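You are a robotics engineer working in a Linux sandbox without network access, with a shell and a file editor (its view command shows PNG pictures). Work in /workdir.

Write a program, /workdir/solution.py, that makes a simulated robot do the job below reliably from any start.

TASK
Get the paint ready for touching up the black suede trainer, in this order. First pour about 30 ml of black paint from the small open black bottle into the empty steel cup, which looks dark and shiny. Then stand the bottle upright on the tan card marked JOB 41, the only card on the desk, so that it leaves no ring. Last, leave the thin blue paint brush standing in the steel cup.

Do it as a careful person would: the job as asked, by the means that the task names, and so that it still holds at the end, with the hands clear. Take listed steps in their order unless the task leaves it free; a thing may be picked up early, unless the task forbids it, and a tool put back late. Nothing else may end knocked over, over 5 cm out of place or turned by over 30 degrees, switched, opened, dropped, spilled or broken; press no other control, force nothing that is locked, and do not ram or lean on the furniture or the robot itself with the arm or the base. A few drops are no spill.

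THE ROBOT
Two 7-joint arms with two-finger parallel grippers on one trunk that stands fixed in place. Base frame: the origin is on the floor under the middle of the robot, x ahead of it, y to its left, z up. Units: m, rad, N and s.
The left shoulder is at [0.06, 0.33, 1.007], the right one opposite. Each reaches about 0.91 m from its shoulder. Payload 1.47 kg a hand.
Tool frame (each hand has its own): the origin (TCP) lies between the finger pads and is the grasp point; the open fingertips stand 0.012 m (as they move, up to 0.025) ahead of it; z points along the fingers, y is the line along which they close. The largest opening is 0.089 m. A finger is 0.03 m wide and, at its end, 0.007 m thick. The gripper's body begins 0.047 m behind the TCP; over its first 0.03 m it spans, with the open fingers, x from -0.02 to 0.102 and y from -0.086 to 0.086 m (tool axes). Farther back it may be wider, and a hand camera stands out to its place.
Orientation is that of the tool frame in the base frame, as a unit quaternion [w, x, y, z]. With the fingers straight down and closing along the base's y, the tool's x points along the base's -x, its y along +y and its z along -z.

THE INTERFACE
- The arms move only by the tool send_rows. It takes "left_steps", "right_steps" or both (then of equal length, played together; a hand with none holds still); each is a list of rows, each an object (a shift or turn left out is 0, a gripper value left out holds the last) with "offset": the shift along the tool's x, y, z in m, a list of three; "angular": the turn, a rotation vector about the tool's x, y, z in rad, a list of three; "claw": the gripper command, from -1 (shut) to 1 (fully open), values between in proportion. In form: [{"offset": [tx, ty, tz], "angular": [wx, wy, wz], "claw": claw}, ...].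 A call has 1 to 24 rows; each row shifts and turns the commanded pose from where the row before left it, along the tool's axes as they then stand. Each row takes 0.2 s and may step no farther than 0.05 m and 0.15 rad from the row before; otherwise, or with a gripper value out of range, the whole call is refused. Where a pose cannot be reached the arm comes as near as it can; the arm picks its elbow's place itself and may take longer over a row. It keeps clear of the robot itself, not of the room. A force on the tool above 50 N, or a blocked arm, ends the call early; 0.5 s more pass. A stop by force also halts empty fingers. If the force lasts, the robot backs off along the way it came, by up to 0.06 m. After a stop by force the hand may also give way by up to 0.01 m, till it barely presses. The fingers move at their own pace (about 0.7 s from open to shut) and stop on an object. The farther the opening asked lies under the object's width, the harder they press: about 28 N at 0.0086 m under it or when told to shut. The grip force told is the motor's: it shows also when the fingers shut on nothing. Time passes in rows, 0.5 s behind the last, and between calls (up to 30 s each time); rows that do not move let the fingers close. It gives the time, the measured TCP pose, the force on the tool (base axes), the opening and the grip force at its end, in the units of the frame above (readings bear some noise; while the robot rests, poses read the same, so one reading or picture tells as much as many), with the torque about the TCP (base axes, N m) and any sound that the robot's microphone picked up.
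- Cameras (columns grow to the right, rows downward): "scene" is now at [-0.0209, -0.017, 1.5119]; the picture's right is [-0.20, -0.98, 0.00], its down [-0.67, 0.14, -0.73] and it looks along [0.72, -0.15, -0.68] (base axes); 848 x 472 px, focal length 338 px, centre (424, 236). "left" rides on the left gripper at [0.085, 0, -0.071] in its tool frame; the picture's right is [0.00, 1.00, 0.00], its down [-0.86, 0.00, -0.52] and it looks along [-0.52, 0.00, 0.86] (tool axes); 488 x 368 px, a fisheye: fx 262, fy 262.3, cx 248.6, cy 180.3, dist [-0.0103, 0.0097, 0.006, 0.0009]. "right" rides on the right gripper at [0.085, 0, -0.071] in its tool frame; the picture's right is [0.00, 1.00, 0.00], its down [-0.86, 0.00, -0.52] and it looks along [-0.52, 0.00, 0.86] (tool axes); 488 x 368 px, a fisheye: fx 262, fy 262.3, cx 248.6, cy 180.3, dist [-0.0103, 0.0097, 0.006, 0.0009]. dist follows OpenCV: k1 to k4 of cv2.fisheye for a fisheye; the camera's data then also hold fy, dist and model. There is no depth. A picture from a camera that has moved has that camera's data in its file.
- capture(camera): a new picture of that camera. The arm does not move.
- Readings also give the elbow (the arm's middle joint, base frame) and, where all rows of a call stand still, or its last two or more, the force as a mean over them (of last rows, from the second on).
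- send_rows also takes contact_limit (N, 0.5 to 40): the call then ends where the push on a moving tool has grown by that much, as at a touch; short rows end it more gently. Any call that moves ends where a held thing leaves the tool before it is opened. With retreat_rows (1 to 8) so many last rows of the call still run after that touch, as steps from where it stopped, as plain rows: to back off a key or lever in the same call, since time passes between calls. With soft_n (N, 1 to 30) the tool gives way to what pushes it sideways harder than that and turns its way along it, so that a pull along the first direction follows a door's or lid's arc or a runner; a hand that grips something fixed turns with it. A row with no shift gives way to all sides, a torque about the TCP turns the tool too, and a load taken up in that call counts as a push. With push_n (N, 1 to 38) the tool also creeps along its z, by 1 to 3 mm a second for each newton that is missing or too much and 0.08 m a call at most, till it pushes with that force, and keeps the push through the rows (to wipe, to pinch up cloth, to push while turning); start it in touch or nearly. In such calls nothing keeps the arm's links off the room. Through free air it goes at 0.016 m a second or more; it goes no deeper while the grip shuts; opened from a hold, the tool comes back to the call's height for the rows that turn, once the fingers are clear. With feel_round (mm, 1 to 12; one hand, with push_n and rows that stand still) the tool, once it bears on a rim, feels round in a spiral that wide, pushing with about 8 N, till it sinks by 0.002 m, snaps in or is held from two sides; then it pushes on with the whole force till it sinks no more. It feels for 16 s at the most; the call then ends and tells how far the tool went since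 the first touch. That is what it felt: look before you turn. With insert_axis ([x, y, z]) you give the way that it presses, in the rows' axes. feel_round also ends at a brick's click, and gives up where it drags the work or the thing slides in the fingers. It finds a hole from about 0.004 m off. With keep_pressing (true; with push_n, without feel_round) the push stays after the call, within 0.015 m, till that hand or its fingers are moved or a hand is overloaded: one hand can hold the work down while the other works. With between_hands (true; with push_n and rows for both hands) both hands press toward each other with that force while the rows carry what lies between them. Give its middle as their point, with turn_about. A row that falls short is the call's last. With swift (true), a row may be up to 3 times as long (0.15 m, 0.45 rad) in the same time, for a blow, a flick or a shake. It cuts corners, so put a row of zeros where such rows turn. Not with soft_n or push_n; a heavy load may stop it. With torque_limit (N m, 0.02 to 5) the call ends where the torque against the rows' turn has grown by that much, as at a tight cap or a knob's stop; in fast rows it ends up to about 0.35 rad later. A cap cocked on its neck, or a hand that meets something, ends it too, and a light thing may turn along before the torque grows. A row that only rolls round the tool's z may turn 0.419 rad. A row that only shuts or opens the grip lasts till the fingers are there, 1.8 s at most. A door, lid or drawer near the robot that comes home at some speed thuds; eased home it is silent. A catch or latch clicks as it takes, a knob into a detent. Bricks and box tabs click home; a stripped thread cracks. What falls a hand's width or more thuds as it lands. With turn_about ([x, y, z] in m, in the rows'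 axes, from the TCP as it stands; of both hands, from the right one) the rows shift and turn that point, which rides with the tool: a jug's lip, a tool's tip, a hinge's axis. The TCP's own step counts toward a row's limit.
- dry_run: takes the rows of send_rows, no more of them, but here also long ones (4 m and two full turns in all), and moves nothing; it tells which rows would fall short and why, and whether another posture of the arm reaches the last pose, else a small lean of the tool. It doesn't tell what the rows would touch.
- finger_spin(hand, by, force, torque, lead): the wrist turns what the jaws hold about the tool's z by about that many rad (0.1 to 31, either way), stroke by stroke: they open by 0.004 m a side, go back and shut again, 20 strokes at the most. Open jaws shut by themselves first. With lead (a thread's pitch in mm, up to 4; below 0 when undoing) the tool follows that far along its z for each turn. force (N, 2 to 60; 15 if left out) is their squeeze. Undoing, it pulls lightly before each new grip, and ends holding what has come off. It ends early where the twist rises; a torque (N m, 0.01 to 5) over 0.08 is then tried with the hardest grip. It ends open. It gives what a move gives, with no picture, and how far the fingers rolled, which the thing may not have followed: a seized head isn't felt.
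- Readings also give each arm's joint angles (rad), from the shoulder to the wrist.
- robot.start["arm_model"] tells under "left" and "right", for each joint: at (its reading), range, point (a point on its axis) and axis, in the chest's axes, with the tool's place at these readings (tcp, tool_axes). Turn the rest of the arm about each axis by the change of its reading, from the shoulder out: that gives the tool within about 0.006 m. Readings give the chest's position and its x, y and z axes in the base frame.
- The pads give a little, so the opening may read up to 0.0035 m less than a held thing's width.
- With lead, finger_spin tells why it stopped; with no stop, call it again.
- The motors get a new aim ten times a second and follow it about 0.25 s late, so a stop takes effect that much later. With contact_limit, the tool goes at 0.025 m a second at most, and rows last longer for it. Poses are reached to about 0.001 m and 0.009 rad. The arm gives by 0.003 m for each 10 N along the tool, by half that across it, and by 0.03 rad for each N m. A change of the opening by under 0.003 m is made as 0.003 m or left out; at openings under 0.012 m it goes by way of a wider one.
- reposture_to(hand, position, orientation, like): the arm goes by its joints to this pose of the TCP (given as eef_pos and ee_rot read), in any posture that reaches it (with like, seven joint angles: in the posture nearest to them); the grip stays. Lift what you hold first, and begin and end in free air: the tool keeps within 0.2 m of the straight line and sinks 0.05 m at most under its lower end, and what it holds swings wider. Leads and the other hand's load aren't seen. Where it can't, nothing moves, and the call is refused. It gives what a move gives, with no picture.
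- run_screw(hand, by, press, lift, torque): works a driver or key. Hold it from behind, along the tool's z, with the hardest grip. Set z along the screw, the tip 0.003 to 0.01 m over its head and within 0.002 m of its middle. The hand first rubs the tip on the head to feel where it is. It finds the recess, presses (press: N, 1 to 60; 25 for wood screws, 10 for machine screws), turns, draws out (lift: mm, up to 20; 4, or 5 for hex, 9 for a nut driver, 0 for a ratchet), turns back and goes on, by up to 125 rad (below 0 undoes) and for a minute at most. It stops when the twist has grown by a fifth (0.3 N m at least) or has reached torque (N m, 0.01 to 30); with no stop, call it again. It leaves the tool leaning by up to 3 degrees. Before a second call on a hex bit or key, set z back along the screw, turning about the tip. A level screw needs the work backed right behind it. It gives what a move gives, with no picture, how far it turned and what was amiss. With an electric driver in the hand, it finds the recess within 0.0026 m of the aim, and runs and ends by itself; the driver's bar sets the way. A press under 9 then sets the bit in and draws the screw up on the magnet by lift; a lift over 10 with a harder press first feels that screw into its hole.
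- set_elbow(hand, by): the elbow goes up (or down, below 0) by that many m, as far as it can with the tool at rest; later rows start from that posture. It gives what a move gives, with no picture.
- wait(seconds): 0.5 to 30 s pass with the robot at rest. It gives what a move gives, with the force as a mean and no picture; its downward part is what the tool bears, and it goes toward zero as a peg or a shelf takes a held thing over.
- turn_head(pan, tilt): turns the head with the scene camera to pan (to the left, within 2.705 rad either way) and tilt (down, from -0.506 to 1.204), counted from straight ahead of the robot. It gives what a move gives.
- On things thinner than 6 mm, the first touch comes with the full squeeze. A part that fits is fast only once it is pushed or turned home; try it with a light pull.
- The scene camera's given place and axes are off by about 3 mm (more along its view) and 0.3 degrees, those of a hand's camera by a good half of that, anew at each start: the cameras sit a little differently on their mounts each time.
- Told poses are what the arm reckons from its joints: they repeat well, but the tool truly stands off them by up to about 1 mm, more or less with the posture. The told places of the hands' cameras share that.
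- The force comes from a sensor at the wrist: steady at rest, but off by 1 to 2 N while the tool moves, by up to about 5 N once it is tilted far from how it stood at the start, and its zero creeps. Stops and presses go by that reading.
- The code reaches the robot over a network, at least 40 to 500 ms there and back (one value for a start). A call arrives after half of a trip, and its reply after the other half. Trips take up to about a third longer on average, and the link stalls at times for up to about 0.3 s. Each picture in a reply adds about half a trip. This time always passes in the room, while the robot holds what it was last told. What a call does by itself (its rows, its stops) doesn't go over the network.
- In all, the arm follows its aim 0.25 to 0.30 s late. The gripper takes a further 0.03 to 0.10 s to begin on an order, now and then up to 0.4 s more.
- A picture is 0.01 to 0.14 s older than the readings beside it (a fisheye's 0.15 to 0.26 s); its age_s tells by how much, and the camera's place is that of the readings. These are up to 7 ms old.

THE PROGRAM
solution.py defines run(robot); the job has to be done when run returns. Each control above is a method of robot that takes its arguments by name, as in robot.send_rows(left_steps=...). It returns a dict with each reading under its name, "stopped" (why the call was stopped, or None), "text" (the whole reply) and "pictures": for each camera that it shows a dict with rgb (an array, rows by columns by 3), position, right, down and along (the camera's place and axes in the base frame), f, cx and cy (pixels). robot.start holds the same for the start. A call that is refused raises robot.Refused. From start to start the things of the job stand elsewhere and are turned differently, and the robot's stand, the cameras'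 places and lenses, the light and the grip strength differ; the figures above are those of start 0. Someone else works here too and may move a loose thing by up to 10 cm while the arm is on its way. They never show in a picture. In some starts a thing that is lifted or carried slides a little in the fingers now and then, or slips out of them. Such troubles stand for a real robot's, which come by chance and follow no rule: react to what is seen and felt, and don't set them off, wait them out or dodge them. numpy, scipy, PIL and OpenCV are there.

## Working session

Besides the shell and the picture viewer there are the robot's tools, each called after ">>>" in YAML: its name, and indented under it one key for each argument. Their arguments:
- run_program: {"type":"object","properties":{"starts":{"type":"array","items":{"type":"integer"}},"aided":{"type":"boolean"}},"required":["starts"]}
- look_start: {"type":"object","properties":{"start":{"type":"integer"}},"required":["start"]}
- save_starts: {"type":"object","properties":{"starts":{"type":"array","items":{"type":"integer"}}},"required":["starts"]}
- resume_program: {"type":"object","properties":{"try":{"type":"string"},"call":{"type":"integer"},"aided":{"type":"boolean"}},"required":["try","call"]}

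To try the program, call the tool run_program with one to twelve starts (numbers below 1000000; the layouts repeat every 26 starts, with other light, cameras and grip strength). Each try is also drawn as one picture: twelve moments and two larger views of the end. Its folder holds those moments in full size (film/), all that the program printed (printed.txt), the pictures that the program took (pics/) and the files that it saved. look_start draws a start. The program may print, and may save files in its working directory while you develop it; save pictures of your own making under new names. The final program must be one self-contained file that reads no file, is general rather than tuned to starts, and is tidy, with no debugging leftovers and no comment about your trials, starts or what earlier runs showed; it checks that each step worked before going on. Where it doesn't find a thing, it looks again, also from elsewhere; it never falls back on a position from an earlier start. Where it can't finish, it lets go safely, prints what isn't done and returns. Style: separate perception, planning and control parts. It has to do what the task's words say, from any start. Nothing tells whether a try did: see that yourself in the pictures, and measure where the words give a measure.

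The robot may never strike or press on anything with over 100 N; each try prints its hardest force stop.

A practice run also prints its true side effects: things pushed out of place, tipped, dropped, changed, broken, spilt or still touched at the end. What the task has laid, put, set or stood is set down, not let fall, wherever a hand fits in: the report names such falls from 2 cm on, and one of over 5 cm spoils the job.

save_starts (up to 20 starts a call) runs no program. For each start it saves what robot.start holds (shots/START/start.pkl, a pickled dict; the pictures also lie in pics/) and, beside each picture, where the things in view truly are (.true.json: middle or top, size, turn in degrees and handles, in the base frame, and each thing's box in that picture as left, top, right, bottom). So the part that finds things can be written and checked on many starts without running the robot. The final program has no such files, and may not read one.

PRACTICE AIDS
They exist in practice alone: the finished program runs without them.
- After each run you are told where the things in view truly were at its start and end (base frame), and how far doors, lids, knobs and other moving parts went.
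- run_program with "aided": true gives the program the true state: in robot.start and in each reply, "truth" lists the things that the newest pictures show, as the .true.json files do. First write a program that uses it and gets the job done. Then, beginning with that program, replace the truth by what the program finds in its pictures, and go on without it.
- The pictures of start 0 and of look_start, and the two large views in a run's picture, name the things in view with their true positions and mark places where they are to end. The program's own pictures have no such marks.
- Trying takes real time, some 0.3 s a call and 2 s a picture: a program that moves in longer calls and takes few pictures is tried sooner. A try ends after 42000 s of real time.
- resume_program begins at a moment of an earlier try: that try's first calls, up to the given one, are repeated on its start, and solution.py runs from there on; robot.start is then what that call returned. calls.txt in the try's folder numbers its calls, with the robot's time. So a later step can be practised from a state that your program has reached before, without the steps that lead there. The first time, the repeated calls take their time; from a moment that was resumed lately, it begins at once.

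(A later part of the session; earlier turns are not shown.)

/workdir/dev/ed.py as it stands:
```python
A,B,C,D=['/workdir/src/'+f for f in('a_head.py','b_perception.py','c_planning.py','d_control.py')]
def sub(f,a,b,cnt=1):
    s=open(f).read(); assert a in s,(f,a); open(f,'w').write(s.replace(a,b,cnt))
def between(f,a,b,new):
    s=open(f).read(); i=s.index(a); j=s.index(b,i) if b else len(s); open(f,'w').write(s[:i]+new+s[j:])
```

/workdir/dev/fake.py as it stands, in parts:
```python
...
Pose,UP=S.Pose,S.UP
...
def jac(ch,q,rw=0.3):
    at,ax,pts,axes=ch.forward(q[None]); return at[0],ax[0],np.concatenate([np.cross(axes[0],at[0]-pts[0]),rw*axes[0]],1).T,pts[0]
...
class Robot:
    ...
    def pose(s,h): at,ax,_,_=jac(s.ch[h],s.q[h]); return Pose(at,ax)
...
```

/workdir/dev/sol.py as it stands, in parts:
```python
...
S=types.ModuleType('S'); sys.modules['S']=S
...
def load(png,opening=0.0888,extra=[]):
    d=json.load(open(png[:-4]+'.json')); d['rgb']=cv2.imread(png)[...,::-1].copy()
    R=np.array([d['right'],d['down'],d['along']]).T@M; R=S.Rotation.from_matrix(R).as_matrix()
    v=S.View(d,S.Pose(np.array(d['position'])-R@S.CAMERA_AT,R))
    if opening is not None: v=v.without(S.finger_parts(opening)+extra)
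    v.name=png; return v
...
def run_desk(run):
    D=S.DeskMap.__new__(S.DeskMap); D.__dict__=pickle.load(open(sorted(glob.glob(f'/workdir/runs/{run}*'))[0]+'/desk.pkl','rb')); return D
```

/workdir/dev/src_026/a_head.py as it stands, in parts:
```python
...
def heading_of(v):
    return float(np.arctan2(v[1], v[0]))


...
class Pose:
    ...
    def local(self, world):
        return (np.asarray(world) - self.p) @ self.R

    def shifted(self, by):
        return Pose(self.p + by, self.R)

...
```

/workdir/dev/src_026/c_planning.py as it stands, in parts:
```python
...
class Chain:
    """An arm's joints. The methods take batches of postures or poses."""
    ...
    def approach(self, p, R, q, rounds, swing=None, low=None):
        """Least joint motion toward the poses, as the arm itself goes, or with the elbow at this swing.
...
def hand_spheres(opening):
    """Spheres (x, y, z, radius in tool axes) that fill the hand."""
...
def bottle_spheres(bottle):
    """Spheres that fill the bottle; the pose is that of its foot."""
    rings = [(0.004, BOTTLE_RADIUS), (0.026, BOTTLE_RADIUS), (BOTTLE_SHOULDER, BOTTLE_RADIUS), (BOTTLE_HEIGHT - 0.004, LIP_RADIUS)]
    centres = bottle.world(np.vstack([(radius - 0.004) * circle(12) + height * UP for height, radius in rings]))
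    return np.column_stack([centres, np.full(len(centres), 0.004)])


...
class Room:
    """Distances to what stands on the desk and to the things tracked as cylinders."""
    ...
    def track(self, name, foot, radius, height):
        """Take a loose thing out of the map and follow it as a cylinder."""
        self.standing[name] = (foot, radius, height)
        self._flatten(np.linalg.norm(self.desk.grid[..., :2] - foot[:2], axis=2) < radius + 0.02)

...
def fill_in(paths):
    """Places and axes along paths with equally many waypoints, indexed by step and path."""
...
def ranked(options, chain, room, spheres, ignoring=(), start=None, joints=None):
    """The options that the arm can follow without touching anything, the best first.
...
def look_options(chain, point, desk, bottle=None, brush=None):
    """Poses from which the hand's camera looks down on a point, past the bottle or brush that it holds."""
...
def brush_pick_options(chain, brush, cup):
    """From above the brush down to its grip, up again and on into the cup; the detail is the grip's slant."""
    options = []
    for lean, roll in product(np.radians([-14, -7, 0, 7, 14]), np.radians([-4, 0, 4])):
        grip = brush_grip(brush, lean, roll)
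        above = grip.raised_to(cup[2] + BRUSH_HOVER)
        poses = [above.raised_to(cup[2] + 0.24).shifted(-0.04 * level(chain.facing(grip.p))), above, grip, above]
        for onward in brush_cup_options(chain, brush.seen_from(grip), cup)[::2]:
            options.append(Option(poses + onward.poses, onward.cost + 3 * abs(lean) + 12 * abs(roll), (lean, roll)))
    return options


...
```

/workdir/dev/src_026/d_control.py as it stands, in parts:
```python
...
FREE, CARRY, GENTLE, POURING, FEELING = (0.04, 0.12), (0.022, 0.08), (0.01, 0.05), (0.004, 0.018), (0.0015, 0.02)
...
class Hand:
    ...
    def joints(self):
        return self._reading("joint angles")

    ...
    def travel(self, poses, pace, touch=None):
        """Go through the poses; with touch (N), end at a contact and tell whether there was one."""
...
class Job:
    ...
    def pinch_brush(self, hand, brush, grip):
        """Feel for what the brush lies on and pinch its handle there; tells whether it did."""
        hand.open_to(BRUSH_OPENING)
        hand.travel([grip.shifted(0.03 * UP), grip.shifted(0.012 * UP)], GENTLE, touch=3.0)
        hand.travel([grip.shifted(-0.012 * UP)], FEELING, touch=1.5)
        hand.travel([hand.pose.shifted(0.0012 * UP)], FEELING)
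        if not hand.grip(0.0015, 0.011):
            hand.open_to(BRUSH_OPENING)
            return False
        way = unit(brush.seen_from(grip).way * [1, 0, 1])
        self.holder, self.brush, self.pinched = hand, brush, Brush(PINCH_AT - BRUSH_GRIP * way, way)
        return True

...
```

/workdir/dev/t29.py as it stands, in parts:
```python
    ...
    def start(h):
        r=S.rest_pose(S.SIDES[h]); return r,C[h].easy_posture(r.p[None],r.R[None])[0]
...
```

```bash
cd /workdir/dev && cat > e7.py <<'E'
from ed import *
sub(C,'np.radians([-14, -7, 0, 7, 14]), np.radians([-4, 0, 4])','np.radians([-7, 0, 7]), np.radians([-4, 0, 4])')
sub(C,'onward.cost + 3 * abs(lean) + 12 * abs(roll)','onward.cost + 35 * abs(lean) + 60 * abs(roll)')
sub(C,'''the detail is the grip's slant."""''','''the detail is the grip's slant.

    Only square fingertips reach well down around the handle, so a slant is the last resort."""''')
sub(D,'''        hand.travel([hand.pose.shifted(0.0012 * UP)], FEELING)
''','')
E
python3 e7.py; cat > t49.py <<'E'
from fake import *
d=run_desk('027_start105'); d.grid=d.grid.astype(float); room=S.Room(d); cup=np.array([0.388,-0.273,d.z]); room.track('cup',cup,0.027,0.092)
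st=pickle.load(open('/workdir/shots/1/start.pkl','rb')); ch=S.Chain(st['arm_model']['right'],np.array(st['chest position']))
print(ch.low,ch.high,ch.shoulder)
q=np.array([-1.27,1.25,1.62,2.48,-0.56,0.85,-1.18]); at,ax,_,_=jac(ch,q); T=Pose(at,ax); held=Pose(T.local(at-0.036*UP),T.R.T)
sph=np.vstack([S.hand_spheres(0.046),S.bottle_spheres(held)])
for o in S.ranked(S.look_options(ch,cup,d,held),ch,room,sph,['bottle'],T,q)[:14]:
    P,R=S.fill_in([[T]+o.poses]); qq=o.joints[None]
    for p,r in zip(P,R): qq,_,pts=ch.approach(p,r,qq,4)
    print(round(o.score,2),o.poses[-1].p,round(np.degrees(S.heading_of(o.poses[-1].R[:,2]))),qq[0].round(2),'elbow',pts[0,3].round(2),'wrist',pts[0,4].round(2))
E
timeout 100 python3 t49.py; grep -h "DRY no" ../runs/0[12]*/log.txt | grep -c body; grep -B3 "DRY no" ../runs/027_start127/log.txt | cut -c1-150
```

```text
[-3.0543 -2.0246 -3.0543  0.4077 -3.0543 -1.6581 -3.0543] [3.0543 2.0595 3.0543 3.1591 3.0543 3.1067 3.0543] [ 0.06   -0.3302  1.0071]
15
255.3 r send_rows p[ 0.2713 -0.1828  0.8508] w0.0472 F[1.0, 0.2, -1.2] q[-0.16 -0.85  0.55  3.06  1.1   1.02 -1.92] 
   ranked (8, 13, -1.64)
256.4 r set_elbow p[ 0.2714 -0.1828  0.8509] w0.0472 F[1.0, 0.3, -1.2] q[-0.16 -0.85  0.55  3.06  1.1   1.02 -1.92] 
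  DRY no right hand would fall short: row 1, 2 (row 1: the arm would meet the robot's body; short by 0.023 m and 0.209 rad; another posture of the arm
```

View /workdir/runs/027_start127/film.png

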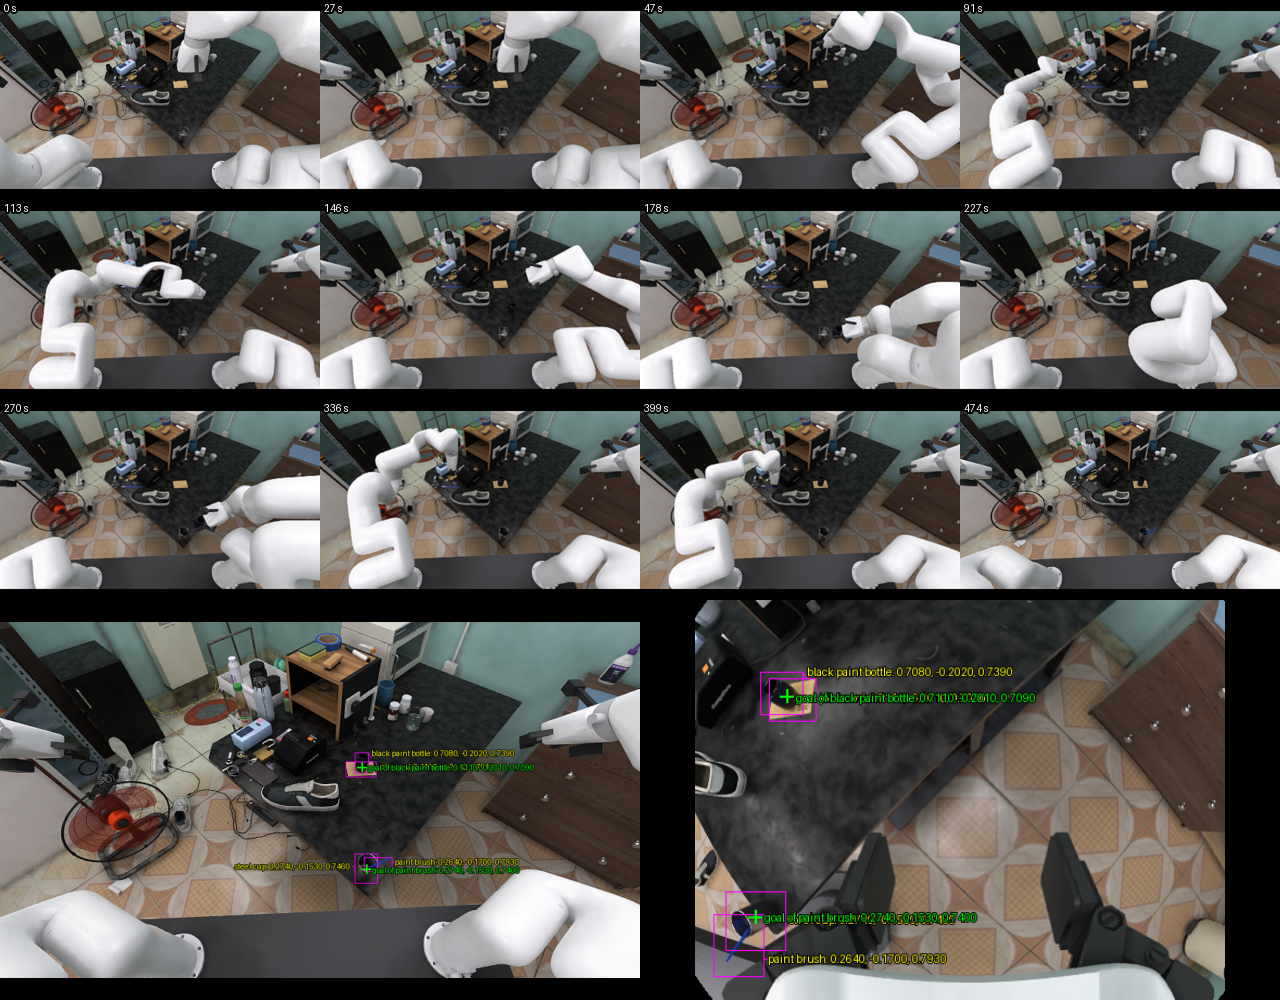

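```bash
cd /workdir; wc -l src/*.py; cat src/a_head.py; cat src/c_planning.py
```

```text
  141 src/a_head.py
  508 src/b_perception.py
  415 src/c_planning.py
  650 src/d_control.py
 1714 total
"""Pour 30 ml of paint into the steel cup, stand the bottle on the card, put the brush in the cup.

Three parts follow the shared sizes and geometry: perception (pictures to places and levels),
planning (places to checked paths) and control (paths to robot calls, and the job's steps).
"""
from contextlib import suppress
from copy import copy
from dataclasses import dataclass, replace
from functools import partial
from itertools import product
from typing import Callable

import cv2
import numpy as np
from scipy import ndimage
from scipy.spatial.transform import Rotation

# ======================================================================================
# Sizes of the things and of the hand (m, ml), and shared geometry
# ======================================================================================

BOTTLE_RADIUS, BOTTLE_HEIGHT, BOTTLE_SHOULDER = 0.024, 0.074, 0.051
MOUTH_RADIUS, LIP_RADIUS = 0.015, 0.0175
CUP_RADIUS, CUP_HEIGHT, CUP_FLOOR, RIM_RADIUS = 0.027, 0.092, 0.003, 0.0263
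BOTTLE_INSIDE = ((0.003, BOTTLE_SHOULDER, 0.062, BOTTLE_HEIGHT), (0.0215, 0.0215, MOUTH_RADIUS, MOUTH_RADIUS))
CUP_INSIDE = ((CUP_FLOOR, CUP_HEIGHT), (0.0227, 0.0257))
CARD_SIZE, CARD_THICKNESS = np.array([0.110, 0.075]), 0.002
BRUSH_LENGTH, HANDLE_LENGTH, BRUSH_RADIUS = 0.185, 0.144, 0.0035
MENISCUS, POURING_HEAD = 0.002, 0.004
WANTED_ML = 30.0

FULL_OPENING = 0.0888
CAMERA_AT = np.array([0.085, 0.0, -0.071])
PINCH_AT = np.array([0.0, 0.0, 0.0215])
SIDES = {"left": 1, "right": -1}
UP = np.array([0.0, 0.0, 1.0])


class Trouble(Exception):
    """A step did not work; the text says what is wrong."""


def unit(v):
    v = np.asarray(v, float)
    return v / np.maximum(np.linalg.norm(v, axis=-1, keepdims=True), 1e-12)


def level(heading):
    """Level unit vector(s) with this heading."""
    return np.stack([np.cos(heading), np.sin(heading), np.zeros_like(heading)], -1)


def heading_of(v):
    return float(np.arctan2(v[1], v[0]))


def at_height(point, z):
    return np.array([point[0], point[1], z])


def gap(a, b):
    """Level distance between two points."""
    return float(np.hypot(a[0] - b[0], a[1] - b[1]))


def turn(vector):
    return Rotation.from_rotvec(vector).as_matrix()


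def circle(count):
    return level(np.arange(count) * 2 * np.pi / count)


@dataclass
class Pose:
    """Place and axes (columns) of a tool in the base frame."""
    p: np.ndarray
    R: np.ndarray

    def world(self, local):
        return self.p + np.asarray(local) @ self.R.T

    def local(self, world):
        return (np.asarray(world) - self.p) @ self.R

    def shifted(self, by):
        return Pose(self.p + by, self.R)

    def raised_to(self, z):
        return Pose(at_height(self.p, max(z, self.p[2])), self.R)

    def turn_to(self, other):
        """Rotation vector, in this pose's axes, that leads to the other's axes."""
        return Rotation.from_matrix(self.R.T @ other.R).as_rotvec()

    def toward(self, other, share):
        return Pose(self.p + share * (other.p - self.p), self.R @ turn(share * self.turn_to(other)))

    @staticmethod
    def holding(local, world, R):
        """The pose with axes R that brings a point riding on the tool to a place."""
        return Pose(np.asarray(world) - R @ local, R)


def aimed(heading, pitch):
    """Tool axes: fingers along heading and pitched down, closing level, the camera on top."""
    ahead = level(heading)
    z = ahead * np.cos(pitch) - UP * np.sin(pitch)
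    x = ahead * np.sin(pitch) + UP * np.cos(pitch)
    return np.column_stack([x, np.cross(z, x), z])


def slices(inside):
    """Heights and radii of thin slices through a vessel, and the slices' thickness."""
    heights, thickness = np.linspace(inside[0][0], inside[0][-1], 400, retstep=True)
    return heights, np.interp(heights, *inside), thickness


def cup_holds(height):
    """The ml in the cup when it is filled to this height over the desk."""
    heights, radii, thickness = slices(CUP_INSIDE)
    return float(np.sum(np.pi * radii ** 2, where=heights < height) * thickness * 1e6)


def bottle_keeps(tilt):
    """The most ml that stay in the bottle at this tilt; the thick paint stands a little over the lip."""
    heights, radii, thickness = slices(BOTTLE_INSIDE)
    surface = MOUTH_RADIUS - ((BOTTLE_HEIGHT - heights) * np.cos(tilt) + POURING_HEAD) / np.sin(tilt)
    dry = np.clip(surface / radii, -1, 1)
    return float(np.sum(radii ** 2 * (np.arccos(dry) - dry * np.sqrt(1 - dry ** 2))) * thickness * 1e6)


def fingertip_reach(opening):
    """How far the fingertips stand ahead of the TCP."""
    return float(np.interp(opening, [0.02, 0.048, 0.07, FULL_OPENING], [0.025, 0.023, 0.018, 0.012]))


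def knuckle_span(opening):
    return 0.057 + 0.33 * opening


# ======================================================================================
# Planning
# ======================================================================================

LOOK_HEIGHT, OVER_CUP, CARRY_HEIGHT, TRANSIT_HEIGHT = 0.13, 0.16, 0.20, 0.28
BOTTLE_OPENING, BRUSH_OPENING = 0.070, 0.022
POUR_TILTS = np.radians(np.arange(20, 111, 5.0))
SLANT_COSTS = {np.pi: 0.0, np.radians(45): 2.5, np.radians(28): 4.0}
EASY_SWING = np.radians(55)
SWING_COSTS = {EASY_SWING: 0.0, np.radians(30): 0.5, np.radians(80): 0.4}


class Chain:
    """An arm's joints. The methods take batches of postures or poses."""
    FLIPPING = np.isin(np.arange(7), (1, 5))

    def __init__(self, model, chest):
        self.at = np.array(model["at"])
        self.low, self.high = np.array(model["range"]).T
        self.points = np.array(model["point"]) + chest
        self.axes = unit(model["axis"])
        self.tool = Pose(np.array(model["tcp"]) + chest, Rotation.from_matrix(np.transpose(model["tool_axes"])).as_matrix())
        self.shoulder = self.points[0]
        bends = np.linspace(self.low[3], 1.2, 50)[:, None] * np.eye(7)[3]
        self.low[3] = bends[np.linalg.norm(self.forward(bends)[2][:, 4] - self.shoulder, axis=1).argmax(), 3]

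    def forward(self, q):
        """The tool's place and axes, and a point and the axis of each joint."""
        R, shift = np.tile(np.eye(3), (len(q), 1, 1)), np.zeros((len(q), 3))
        points, axes = np.zeros((2, len(q), 7, 3))
        for j, (point, axis) in enumerate(zip(self.points, self.axes)):
            points[:, j], axes[:, j] = R @ point + shift, R @ axis
            R = R @ turn((q[:, j, None] - self.at[j]) * axis)
            shift = points[:, j] - R @ point
        return R @ self.tool.p + shift, R @ self.tool.R, points, axes

    def _off_swing(self, points, swing):
        """The normal of the plane in which the elbow lies when it has swung that far outward from straight up."""
        line = unit(points[:, 4] - self.shoulder)
        outward = np.sign(self.shoulder[1]) * unit(np.cross(UP, line))
        return np.cos(swing) * outward - np.sin(swing) * unit(UP - line * line[:, 2:])

    def approach(self, p, R, q, rounds, swing=None, low=None):
        """Least joint motion toward the poses, as the arm itself goes, or with the elbow at this swing.

        Gives the joints, the miss and the joints' points."""
        for _ in range(rounds):
            at, axes_now, points, axes = self.forward(q)
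            error = np.hstack([p - at, 0.3 * Rotation.from_matrix(R @ axes_now.swapaxes(1, 2)).as_rotvec()])
            moves = np.concatenate([np.cross(axes, at[:, None] - points), 0.3 * axes], 2)
            if swing is not None:
                upper, normal = points[:, 3] - self.shoulder, self._off_swing(points, swing)
                error = np.column_stack([error, -np.sum(upper * normal, 1)])
                moves = np.dstack([moves, np.sum(axes * np.cross(upper, normal)[:, None], 2) * (np.arange(7) < 3)])
            square = moves.swapaxes(1, 2) @ moves + 4e-4 * np.eye(error.shape[1])
            step = (moves @ np.linalg.solve(square, error[..., None]))[..., 0]
            step /= np.maximum(1, np.abs(step).max(1, keepdims=True) / 0.3)
            q = np.clip(q + step, (self.low if low is None else low) + 0.05, self.high - 0.05)
        return q, np.linalg.norm(error[:, :6], axis=1), points

    def easy_posture(self, p, R, swing=EASY_SWING):
        """Joints with the elbow out to the side, and with neither the shoulder nor the wrist flipped."""
        q = np.tile([-1.0, 1.1, 1.2, 1.8, -1.5, 1.1, 1.0], (len(p), 1))
        q[:, 0] += np.arctan2(*(p - self.shoulder).T[1::-1]) * self.axes[0, 2]
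        return self.approach(p, R, q, 30, swing, np.where(self.FLIPPING, 0.0, self.low))[0]

    def swung(self, joints, swing):
        """The joints after the elbow has gone to this swing, on the side where it is, with the tool at rest."""
        p, R, points, _ = self.forward(joints[None])
        side = np.sign(np.sum((points[:, 3] - self.shoulder) * self._off_swing(points, 0.0)))
        return self.approach(p, R, joints[None], 20, side * swing)[0][0]

    def elbow(self, joints):
        return self.forward(joints[None])[2][0, 3]

    def facing(self, point):
        return heading_of(point - self.shoulder)


def hand_spheres(opening):
    """Spheres (x, y, z, radius in tool axes) that fill the hand."""
    half, tip, span = opening / 2, fingertip_reach(opening), knuckle_span(opening)
    spheres = [(0.092, 0, -0.083, 0.025), (0.06, 0, -0.108, 0.018), (-0.04, 0, -0.1, 0.025), (0, 0, -0.19, 0.045)]
    spheres += product((-0.008, 0.013), (-0.033, 0, 0.033), (-0.067, -0.1, -0.14), [0.022])
    for side in (-1, 1):
        spheres += product((-0.01, 0, 0.01), [side * (half + 0.004)], tip - np.array([0.005, 0.018, 0.032]), [0.005])
        spheres += [(0, side * (half + 0.012), -0.024, 0.014), (0, side * (span - 0.012), -0.052, 0.013)]
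    return np.array(spheres, float)


def bottle_spheres(bottle):
    """Spheres that fill the bottle; the pose is that of its foot."""
    rings = [(0.004, BOTTLE_RADIUS), (0.026, BOTTLE_RADIUS), (BOTTLE_SHOULDER, BOTTLE_RADIUS), (BOTTLE_HEIGHT - 0.004, LIP_RADIUS)]
    centres = bottle.world(np.vstack([(radius - 0.004) * circle(12) + height * UP for height, radius in rings]))
    return np.column_stack([centres, np.full(len(centres), 0.004)])


def brush_spheres(brush):
    centres = brush.at(np.linspace(0, BRUSH_LENGTH, 16)[:, None])
    return np.column_stack([centres, np.full(len(centres), BRUSH_RADIUS)])


class Room:
    """Distances to what stands on the desk and to the things tracked as cylinders."""
    LOWEST = 0.03

    def __init__(self, desk):
        self.desk = desk
        self.standing = {}
        self.distances = None

    def _flatten(self, cells):
        if self.desk.height[cells].any():
            self.desk.height[cells], self.distances = 0, None

    def track(self, name, foot, radius, height):
        """Take a loose thing out of the map and follow it as a cylinder."""
        self.standing[name] = (foot, radius, height)
        self._flatten(np.linalg.norm(self.desk.grid[..., :2] - foot[:2], axis=2) < radius + 0.02)

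    def bare(self, card, brush):
        """Nothing stands where the card and the brush's handle lie open to view."""
        self._flatten(card.margin(self.desk.grid) > -0.012)
        self._flatten(np.linalg.norm(self.desk.grid[..., :2] - brush.at(BRUSH_GRIP)[:2], axis=2) < 0.025)

    def distance(self, points, ignoring):
        desk = self.desk
        if self.distances is None:
            heights = np.arange(desk.LAYERS) * desk.CELL
            solid = (desk.height[..., None] >= heights) & (desk.height[..., None] >= self.LOWEST)
            self.distances = (ndimage.distance_transform_edt(~solid) * desk.CELL).astype(np.float32)
        above = points[..., 2] - desk.z
        layers = np.clip(np.rint(above / desk.CELL), 0, desk.LAYERS - 1).astype(int)
        nearest = self.distances[(*desk.cells(points), layers)] + np.maximum(above - desk.LAYERS * desk.CELL, 0)
        for name, (foot, radius, height) in self.standing.items():
            if name not in ignoring:
                aside = np.linalg.norm(points[..., :2] - foot[:2], axis=-1) - radius
                nearest = np.minimum(nearest, np.hypot(np.maximum(aside, 0), np.maximum(above - height, 0)))
        return nearest


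@dataclass
class Option:
    """One way to do a step: the tool's waypoints and what speaks against it; once rated, the posture to begin in."""
    poses: list
    cost: float = 0.0
    detail: object = None
    score: float = -np.inf
    joints: np.ndarray = None


def fill_in(paths):
    """Places and axes along paths with equally many waypoints, indexed by step and path."""
    p = np.array([[pose.p for pose in path] for path in paths]).swapaxes(0, 1)
    R = np.array([[pose.R for pose in path] for path in paths]).swapaxes(0, 1)
    places, axes = [p[0]], [R[0]]
    for k in range(len(p) - 1):
        shift, twist = p[k + 1] - p[k], Rotation.from_matrix(R[k].swapaxes(1, 2) @ R[k + 1]).as_rotvec()
        steps = int(max(np.linalg.norm(shift, axis=1).max() / 0.02, np.linalg.norm(twist, axis=1).max() / 0.1)) + 1
        for share in np.arange(1, steps + 1) / steps:
            places.append(p[k] + share * shift)
            axes.append(R[k] @ turn(share * twist))
    return np.array(places), np.array(axes)


def follow(chain, room, places, axes, q):
    """Follow paths with the arm. Gives for each the worst miss, and the least of three margins:
    to a joint's end, to a flip of the shoulder or the wrist, and between the forearm and the room."""
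    margins = []
    for p, R in zip(places, axes):
        q, miss, points = chain.approach(p, R, q, 4)
        forearm = points[:, 3, None] + np.linspace(0, 1, 6)[:, None] * (points[:, 4] - points[:, 3])[:, None]
        margins.append([-miss, np.minimum(q - chain.low, chain.high - q).min(1), q[:, chain.FLIPPING].min(1),
                        room.distance(forearm, ()).min(1) - 0.06])
    hit, free, bent, clear = np.min(margins[1:], 0)
    return -hit, free, bent, clear


def ranked(options, chain, room, spheres, ignoring=(), start=None, joints=None):
    """The options that the arm can follow without touching anything, the best first.

    The tool comes from the pose start, if given; without joints the arm begins in an easy posture."""
    places, axes = fill_in([[start] + option.poses if start else option.poses for option in options])
    radii = spheres[:, 3]
    hand_clear = np.inf
    for p, R in zip(places[1:], axes[1:]):
        centres = p[:, None] + spheres[:, :3] @ R.swapaxes(1, 2)
        over_desk = (centres[..., 2] - radii)[:, radii > 0.01].min(1) - room.desk.z - 0.008
        hand_clear = np.minimum(hand_clear, np.minimum((room.distance(centres, ignoring) - radii).min(1), over_desk))
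    turns = Rotation.from_matrix((axes[:-1].swapaxes(2, 3) @ axes[1:]).reshape(-1, 3, 3)).magnitude()
    costs = 0.2 * turns.reshape(-1, len(options)).sum(0) + [option.cost for option in options]
    rated = []
    for swing, swing_cost in SWING_COSTS.items():
        if joints is None:
            first = chain.easy_posture(places[0], axes[0], swing)
        else:
            first = np.tile(chain.swung(joints, swing), (len(options), 1))
        miss, free, bent, clear = follow(chain, room, places, axes, first)
        clear = np.minimum(clear, hand_clear)
        scores = 3 * np.minimum(clear / 0.025, 1) + 2 * np.minimum(free / 0.5, 1) + 2 * np.clip(bent / 0.4 - 1, -2, 0)
        rated += [replace(options[k], score=scores[k] - costs[k] - swing_cost, joints=first[k])
                  for k in np.flatnonzero((miss < 0.002) & (free > 0.08) & (clear > -0.003))]
    return sorted(rated, key=lambda option: -option.score)


def fan(chain, point, widest, step=15):
    """Headings about the line from the shoulder to a point, each with the cost of its slant."""
    return [(chain.facing(point) + np.radians(off), 0.4 * (off / 60) ** 2) for off in range(-widest, widest + 1, step)]


def survey_poses(side, sweep):
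    """A zigzag of camera places over one half of the space in front; later sweeps lie elsewhere."""
    poses = []
    for step in range(9):
        R = aimed(0.0, np.radians(58 - step - 4 * sweep))
        eye = [0.36 + 0.05 * step, side * (0.24 + 0.11 * (step % 2) + (0, 0.1, -0.06)[sweep]) + 0.04, 1.18 + 0.01 * sweep]
        poses.append(Pose.holding(CAMERA_AT, eye, R))
    return poses


def rest_pose(side):
    return Pose(np.array([0.45, 0.56 * side, 1.06]), aimed(0.0, np.radians(55)))


def rest_options(chain, tool, desk):
    """Up from where the tool is, then out to the side."""
    back = -level(chain.facing(tool.p))
    return [Option([tool.raised_to(desk.z + height).shifted(by * back), rest_pose(np.sign(chain.shoulder[1]))], 5 * by)
            for height, by in product((0.18, 0.24, 0.3), (0.0, 0.05, 0.12))]


def look_options(chain, point, desk, bottle=None, brush=None):
    """Poses from which the hand's camera looks down on a point, past the bottle or brush that it holds."""
    options = []
    shorts = (0.12, 0.17, 0.22, 0.07) if bottle or brush else (0.05, 0.12, 0.0, 0.19)
    height = desk.z + CARRY_HEIGHT + (0.04 if brush else 0.0)
    for (heading, cost), (rank, short) in product(fan(chain, point, 40, 20), enumerate(shorts)):
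        for R in [bottle_at(bottle, point, heading).R] if bottle else [aimed(heading, pitch) for pitch in (0.9, 0.6)]:
            pose = Pose(at_height(point - short * level(heading), height), R)
            options.append(Option([pose] if bottle else [pose.raised_to(desk.z + TRANSIT_HEIGHT), pose], cost + 0.5 * rank))
    return options


# ---- The bottle ----

def in_hand(pitch, height):
    """The pose of the bottle's foot in the tool's axes, for a grip at this pitch and height."""
    R = aimed(0.0, pitch).T
    return Pose(-height * R @ UP, R)


def bottle_at(held, foot, heading):
    """The tool's pose that stands the held bottle upright there, the fingers along heading."""
    axis = held.R[:, 2]
    ahead = unit(UP - axis * axis[2])
    R = np.column_stack([level(heading), np.cross(UP, level(heading)), UP]) @ np.array([ahead, np.cross(axis, ahead), axis])
    return Pose.holding(held.p, foot, R)


def standing_at(held, foot, heading, steepest=np.pi):
    """As bottle_at, but with the bottle a little on its edge where the fingers would point too flat or steeply."""
    R = bottle_at(held, foot, heading).R
    pitch = -np.arcsin(R[2, 2])
    lean = np.clip(np.clip(pitch, np.radians(26), steepest) - pitch, -0.3, 0.3)
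    return Pose.holding(held.p, foot + BOTTLE_RADIUS * abs(np.sin(lean)) * UP, turn(lean * np.cross(UP, level(heading))) @ R)


def tilt_of(tool, held):
    return float(np.arccos(np.clip(tool.R[2] @ held.R[:, 2], -1, 1)))


def righted(tool, held):
    """The tool's pose, turned the shortest way until the held bottle is upright."""
    return Pose(tool.p, turn(tilt_of(tool, held) * unit(np.cross(tool.R @ held.R[:, 2], UP))) @ tool.R)


def bottle_pick_options(chain, foot, pitch_costs, height, shunned=()):
    """Straight down on the bottle from above, rather not at the shunned headings; the last waypoint is the grip."""
    options = []
    for (heading, cost), (pitch, pitch_cost) in product(fan(chain, foot, 75), pitch_costs.items()):
        grip = Pose(foot + height * UP, aimed(heading, pitch))
        cost += 3.0 * sum(abs(heading - other) < 0.4 for other in shunned)
        options.append(Option([grip.raised_to(foot[2] + TRANSIT_HEIGHT), grip], cost + pitch_cost))
    return options


def bottle_stand_options(chain, held, spot, leeway=np.zeros(3)):
    """Straight down on the spot, or up to the leeway to either side; the detail gives that pose for any grip."""
    options = []
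    shares = (0, -0.5, 0.5, -1, 1) if leeway.any() else [0]
    for (heading, cost), share, (steepest, slant_cost) in product(fan(chain, spot, 70, 7), shares, SLANT_COSTS.items()):
        standing = partial(standing_at, foot=spot + share * leeway, heading=heading, steepest=steepest)
        down = standing(held)
        options.append(Option([down.raised_to(spot[2] + CARRY_HEIGHT), down], cost + 0.8 * abs(share) + slant_cost, standing))
    return options


def free_spots(room, chains, avoiding):
    """Bare places well inside the desk's top that these arms reach with ease, the best first."""
    desk = room.desk
    spots = desk.grid[ndimage.distance_transform_edt(desk.top) * desk.CELL > 0.045]
    rough = ndimage.uniform_filter(desk.height, 13)[desk.cells(spots)]
    clear = room.distance(spots, ignoring=["bottle"])
    for point, radius in avoiding:
        clear = np.minimum(clear, np.linalg.norm(spots - point, axis=1) - radius)
    merit = np.minimum(clear, 0.085) - 5 * np.maximum(rough - 0.004, 0)
    for chain in chains:
        reach = np.linalg.norm(spots[:, :2] - chain.shoulder[:2], axis=1)
        merit -= 0.01 * reach + 0.4 * np.maximum(reach - 0.7, 0) + 0.4 * np.maximum(0.38 - reach, 0)
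    merit[clear < BOTTLE_RADIUS + 0.008] = -np.inf
    while np.isfinite(merit).any():
        best = spots[merit.argmax()]
        merit[np.linalg.norm(spots - best, axis=1) < 0.03] = -np.inf
        yield best


def gauge_options(chain, held, cup):
    """The upright bottle low beside the cup, so that the camera sees down the cup's far wall."""
    options = []
    for heading, cost in fan(chain, cup, 90):
        pose = bottle_at(held, cup - 0.07 * level(heading) + 0.058 * UP, heading)
        options.append(Option([pose.raised_to(cup[2] + OVER_CUP), pose], cost, heading))
    return options


def tilt_to_keep(ml):
    return float(np.interp(-ml, [-bottle_keeps(tilt) for tilt in POUR_TILTS], POUR_TILTS))


class Pour:
    """Tipping the held bottle over the cup, with the lip as low as the hand and the bottle allow."""
    SHORT = 0.002

    def __init__(self, held, cup, heading, toward):
        self.cup, self.heading, self.toward = cup, heading, toward
        self.upright = bottle_at(held, cup, heading).R
        self.lip = held.p + self.upright.T @ (BOTTLE_HEIGHT * UP + LIP_RADIUS * level(toward))
        spheres = np.vstack([hand_spheres(2 * BOTTLE_RADIUS), bottle_spheres(held)])
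        around = (spheres[:, :3] - self.lip) @ self._axes(POUR_TILTS[:, None]).swapaxes(1, 2) - self.SHORT * level(toward)
        reach = spheres[:, 3] + np.interp(POUR_TILTS, np.radians([30, 60]), [0.02, 0.01])[:, None]
        aside = np.maximum(np.linalg.norm(around[..., :2], axis=2) - CUP_RADIUS, 0)
        needed = np.where(aside < reach, np.sqrt(np.maximum(reach ** 2 - aside ** 2, 0)) - around[..., 2], 0)
        self.rises = ndimage.maximum_filter1d(needed.max(1), 3)

    def _axes(self, tilt):
        return turn(tilt * np.cross(UP, level(self.toward))) @ self.upright

    def at(self, tilt):
        rise = CUP_HEIGHT + np.interp(tilt, POUR_TILTS, self.rises)
        return Pose.holding(self.lip, self.cup + rise * UP - self.SHORT * level(self.toward), self._axes(tilt))

    def between(self, first, last):
        return [self.at(tilt) for tilt in np.linspace(first, last, int(abs(last - first) / 0.08) + 2)]


def pour_options(chain, held, cup, tilt):
    """Ways to tip the bottle that far, forward or to a side; the detail is the Pour."""
    options = []
    for (heading, cost), aside in product(fan(chain, cup, 90), np.radians(range(-90, 91, 15))):
        pour = Pour(held, cup, heading, heading + aside)
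        fall = pour.rises[POUR_TILTS > np.radians(62)].mean()
        options.append(Option(pour.between(POUR_TILTS[0], tilt), 0.5 * cost + 50 * fall + 0.6 * abs(aside), pour))
    return options


# ---- The brush ----

BRUSH_GRIP, BRUSH_HOVER, BRUSH_LEAN = 0.065, 0.17, np.radians(14)


def brush_grip(brush, lean, roll):
    """The fingertips about the lying brush's handle, the camera at its end."""
    R = aimed(heading_of(-brush.way), np.pi / 2 - lean) @ turn([roll, 0, 0])
    return Pose.holding(PINCH_AT, brush.at(BRUSH_GRIP), R)


def brush_at(held, tip, way, facing):
    """The tool's pose that gives the held brush this tip and way, the fingers as near along facing as can be."""
    def frame(first, second):
        second = unit(second - first * (second @ first))
        return np.column_stack([first, second, np.cross(first, second)])

    return Pose.holding(held.at(BRUSH_LENGTH), tip, frame(way, facing) @ frame(held.way, UP).T)


def brush_cup_options(chain, held, cup):
    """The held brush, leaning away from the hand, bristles first: high up, over the rim, inside, on the floor."""
    options = []
    for heading, cost in fan(chain, cup, 90):
        ahead = level(heading)
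        down = -np.cos(BRUSH_LEAN) * UP - np.sin(BRUSH_LEAN) * ahead
        tips = [(CUP_HEIGHT + 0.025) * UP, (CUP_HEIGHT - 0.01) * UP - 0.002 * ahead, (CUP_FLOOR - 0.004) * UP - 0.009 * ahead]
        poses = [brush_at(held, cup + tip, down, ahead) for tip in tips]
        options.append(Option([poses[0].raised_to(cup[2] + TRANSIT_HEIGHT)] + poses, cost))
    return options


def brush_pick_options(chain, brush, cup):
    """From above the brush down to its grip, up again and on into the cup; the detail is the grip's slant.

    Only square fingertips reach well down around the handle, so a slant is the last resort."""
    options = []
    for lean, roll in product(np.radians([-7, 0, 7]), np.radians([-4, 0, 4])):
        grip = brush_grip(brush, lean, roll)
        above = grip.raised_to(cup[2] + BRUSH_HOVER)
        poses = [above.raised_to(cup[2] + 0.24).shifted(-0.04 * level(chain.facing(grip.p))), above, grip, above]
        for onward in brush_cup_options(chain, brush.seen_from(grip), cup)[::2]:
            options.append(Option(poses + onward.poses, onward.cost + 35 * abs(lean) + 60 * abs(roll), (lean, roll)))
    return options


def brush_back_options(held, brush):
    """The held brush back to where it lay."""
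    down = brush_at(held, brush.at(BRUSH_LENGTH), brush.way, -UP)
    return [Option([down.shifted(height * UP), down.shifted(0.1 * UP), down]) for height in (BRUSH_HOVER, 0.24)]
```

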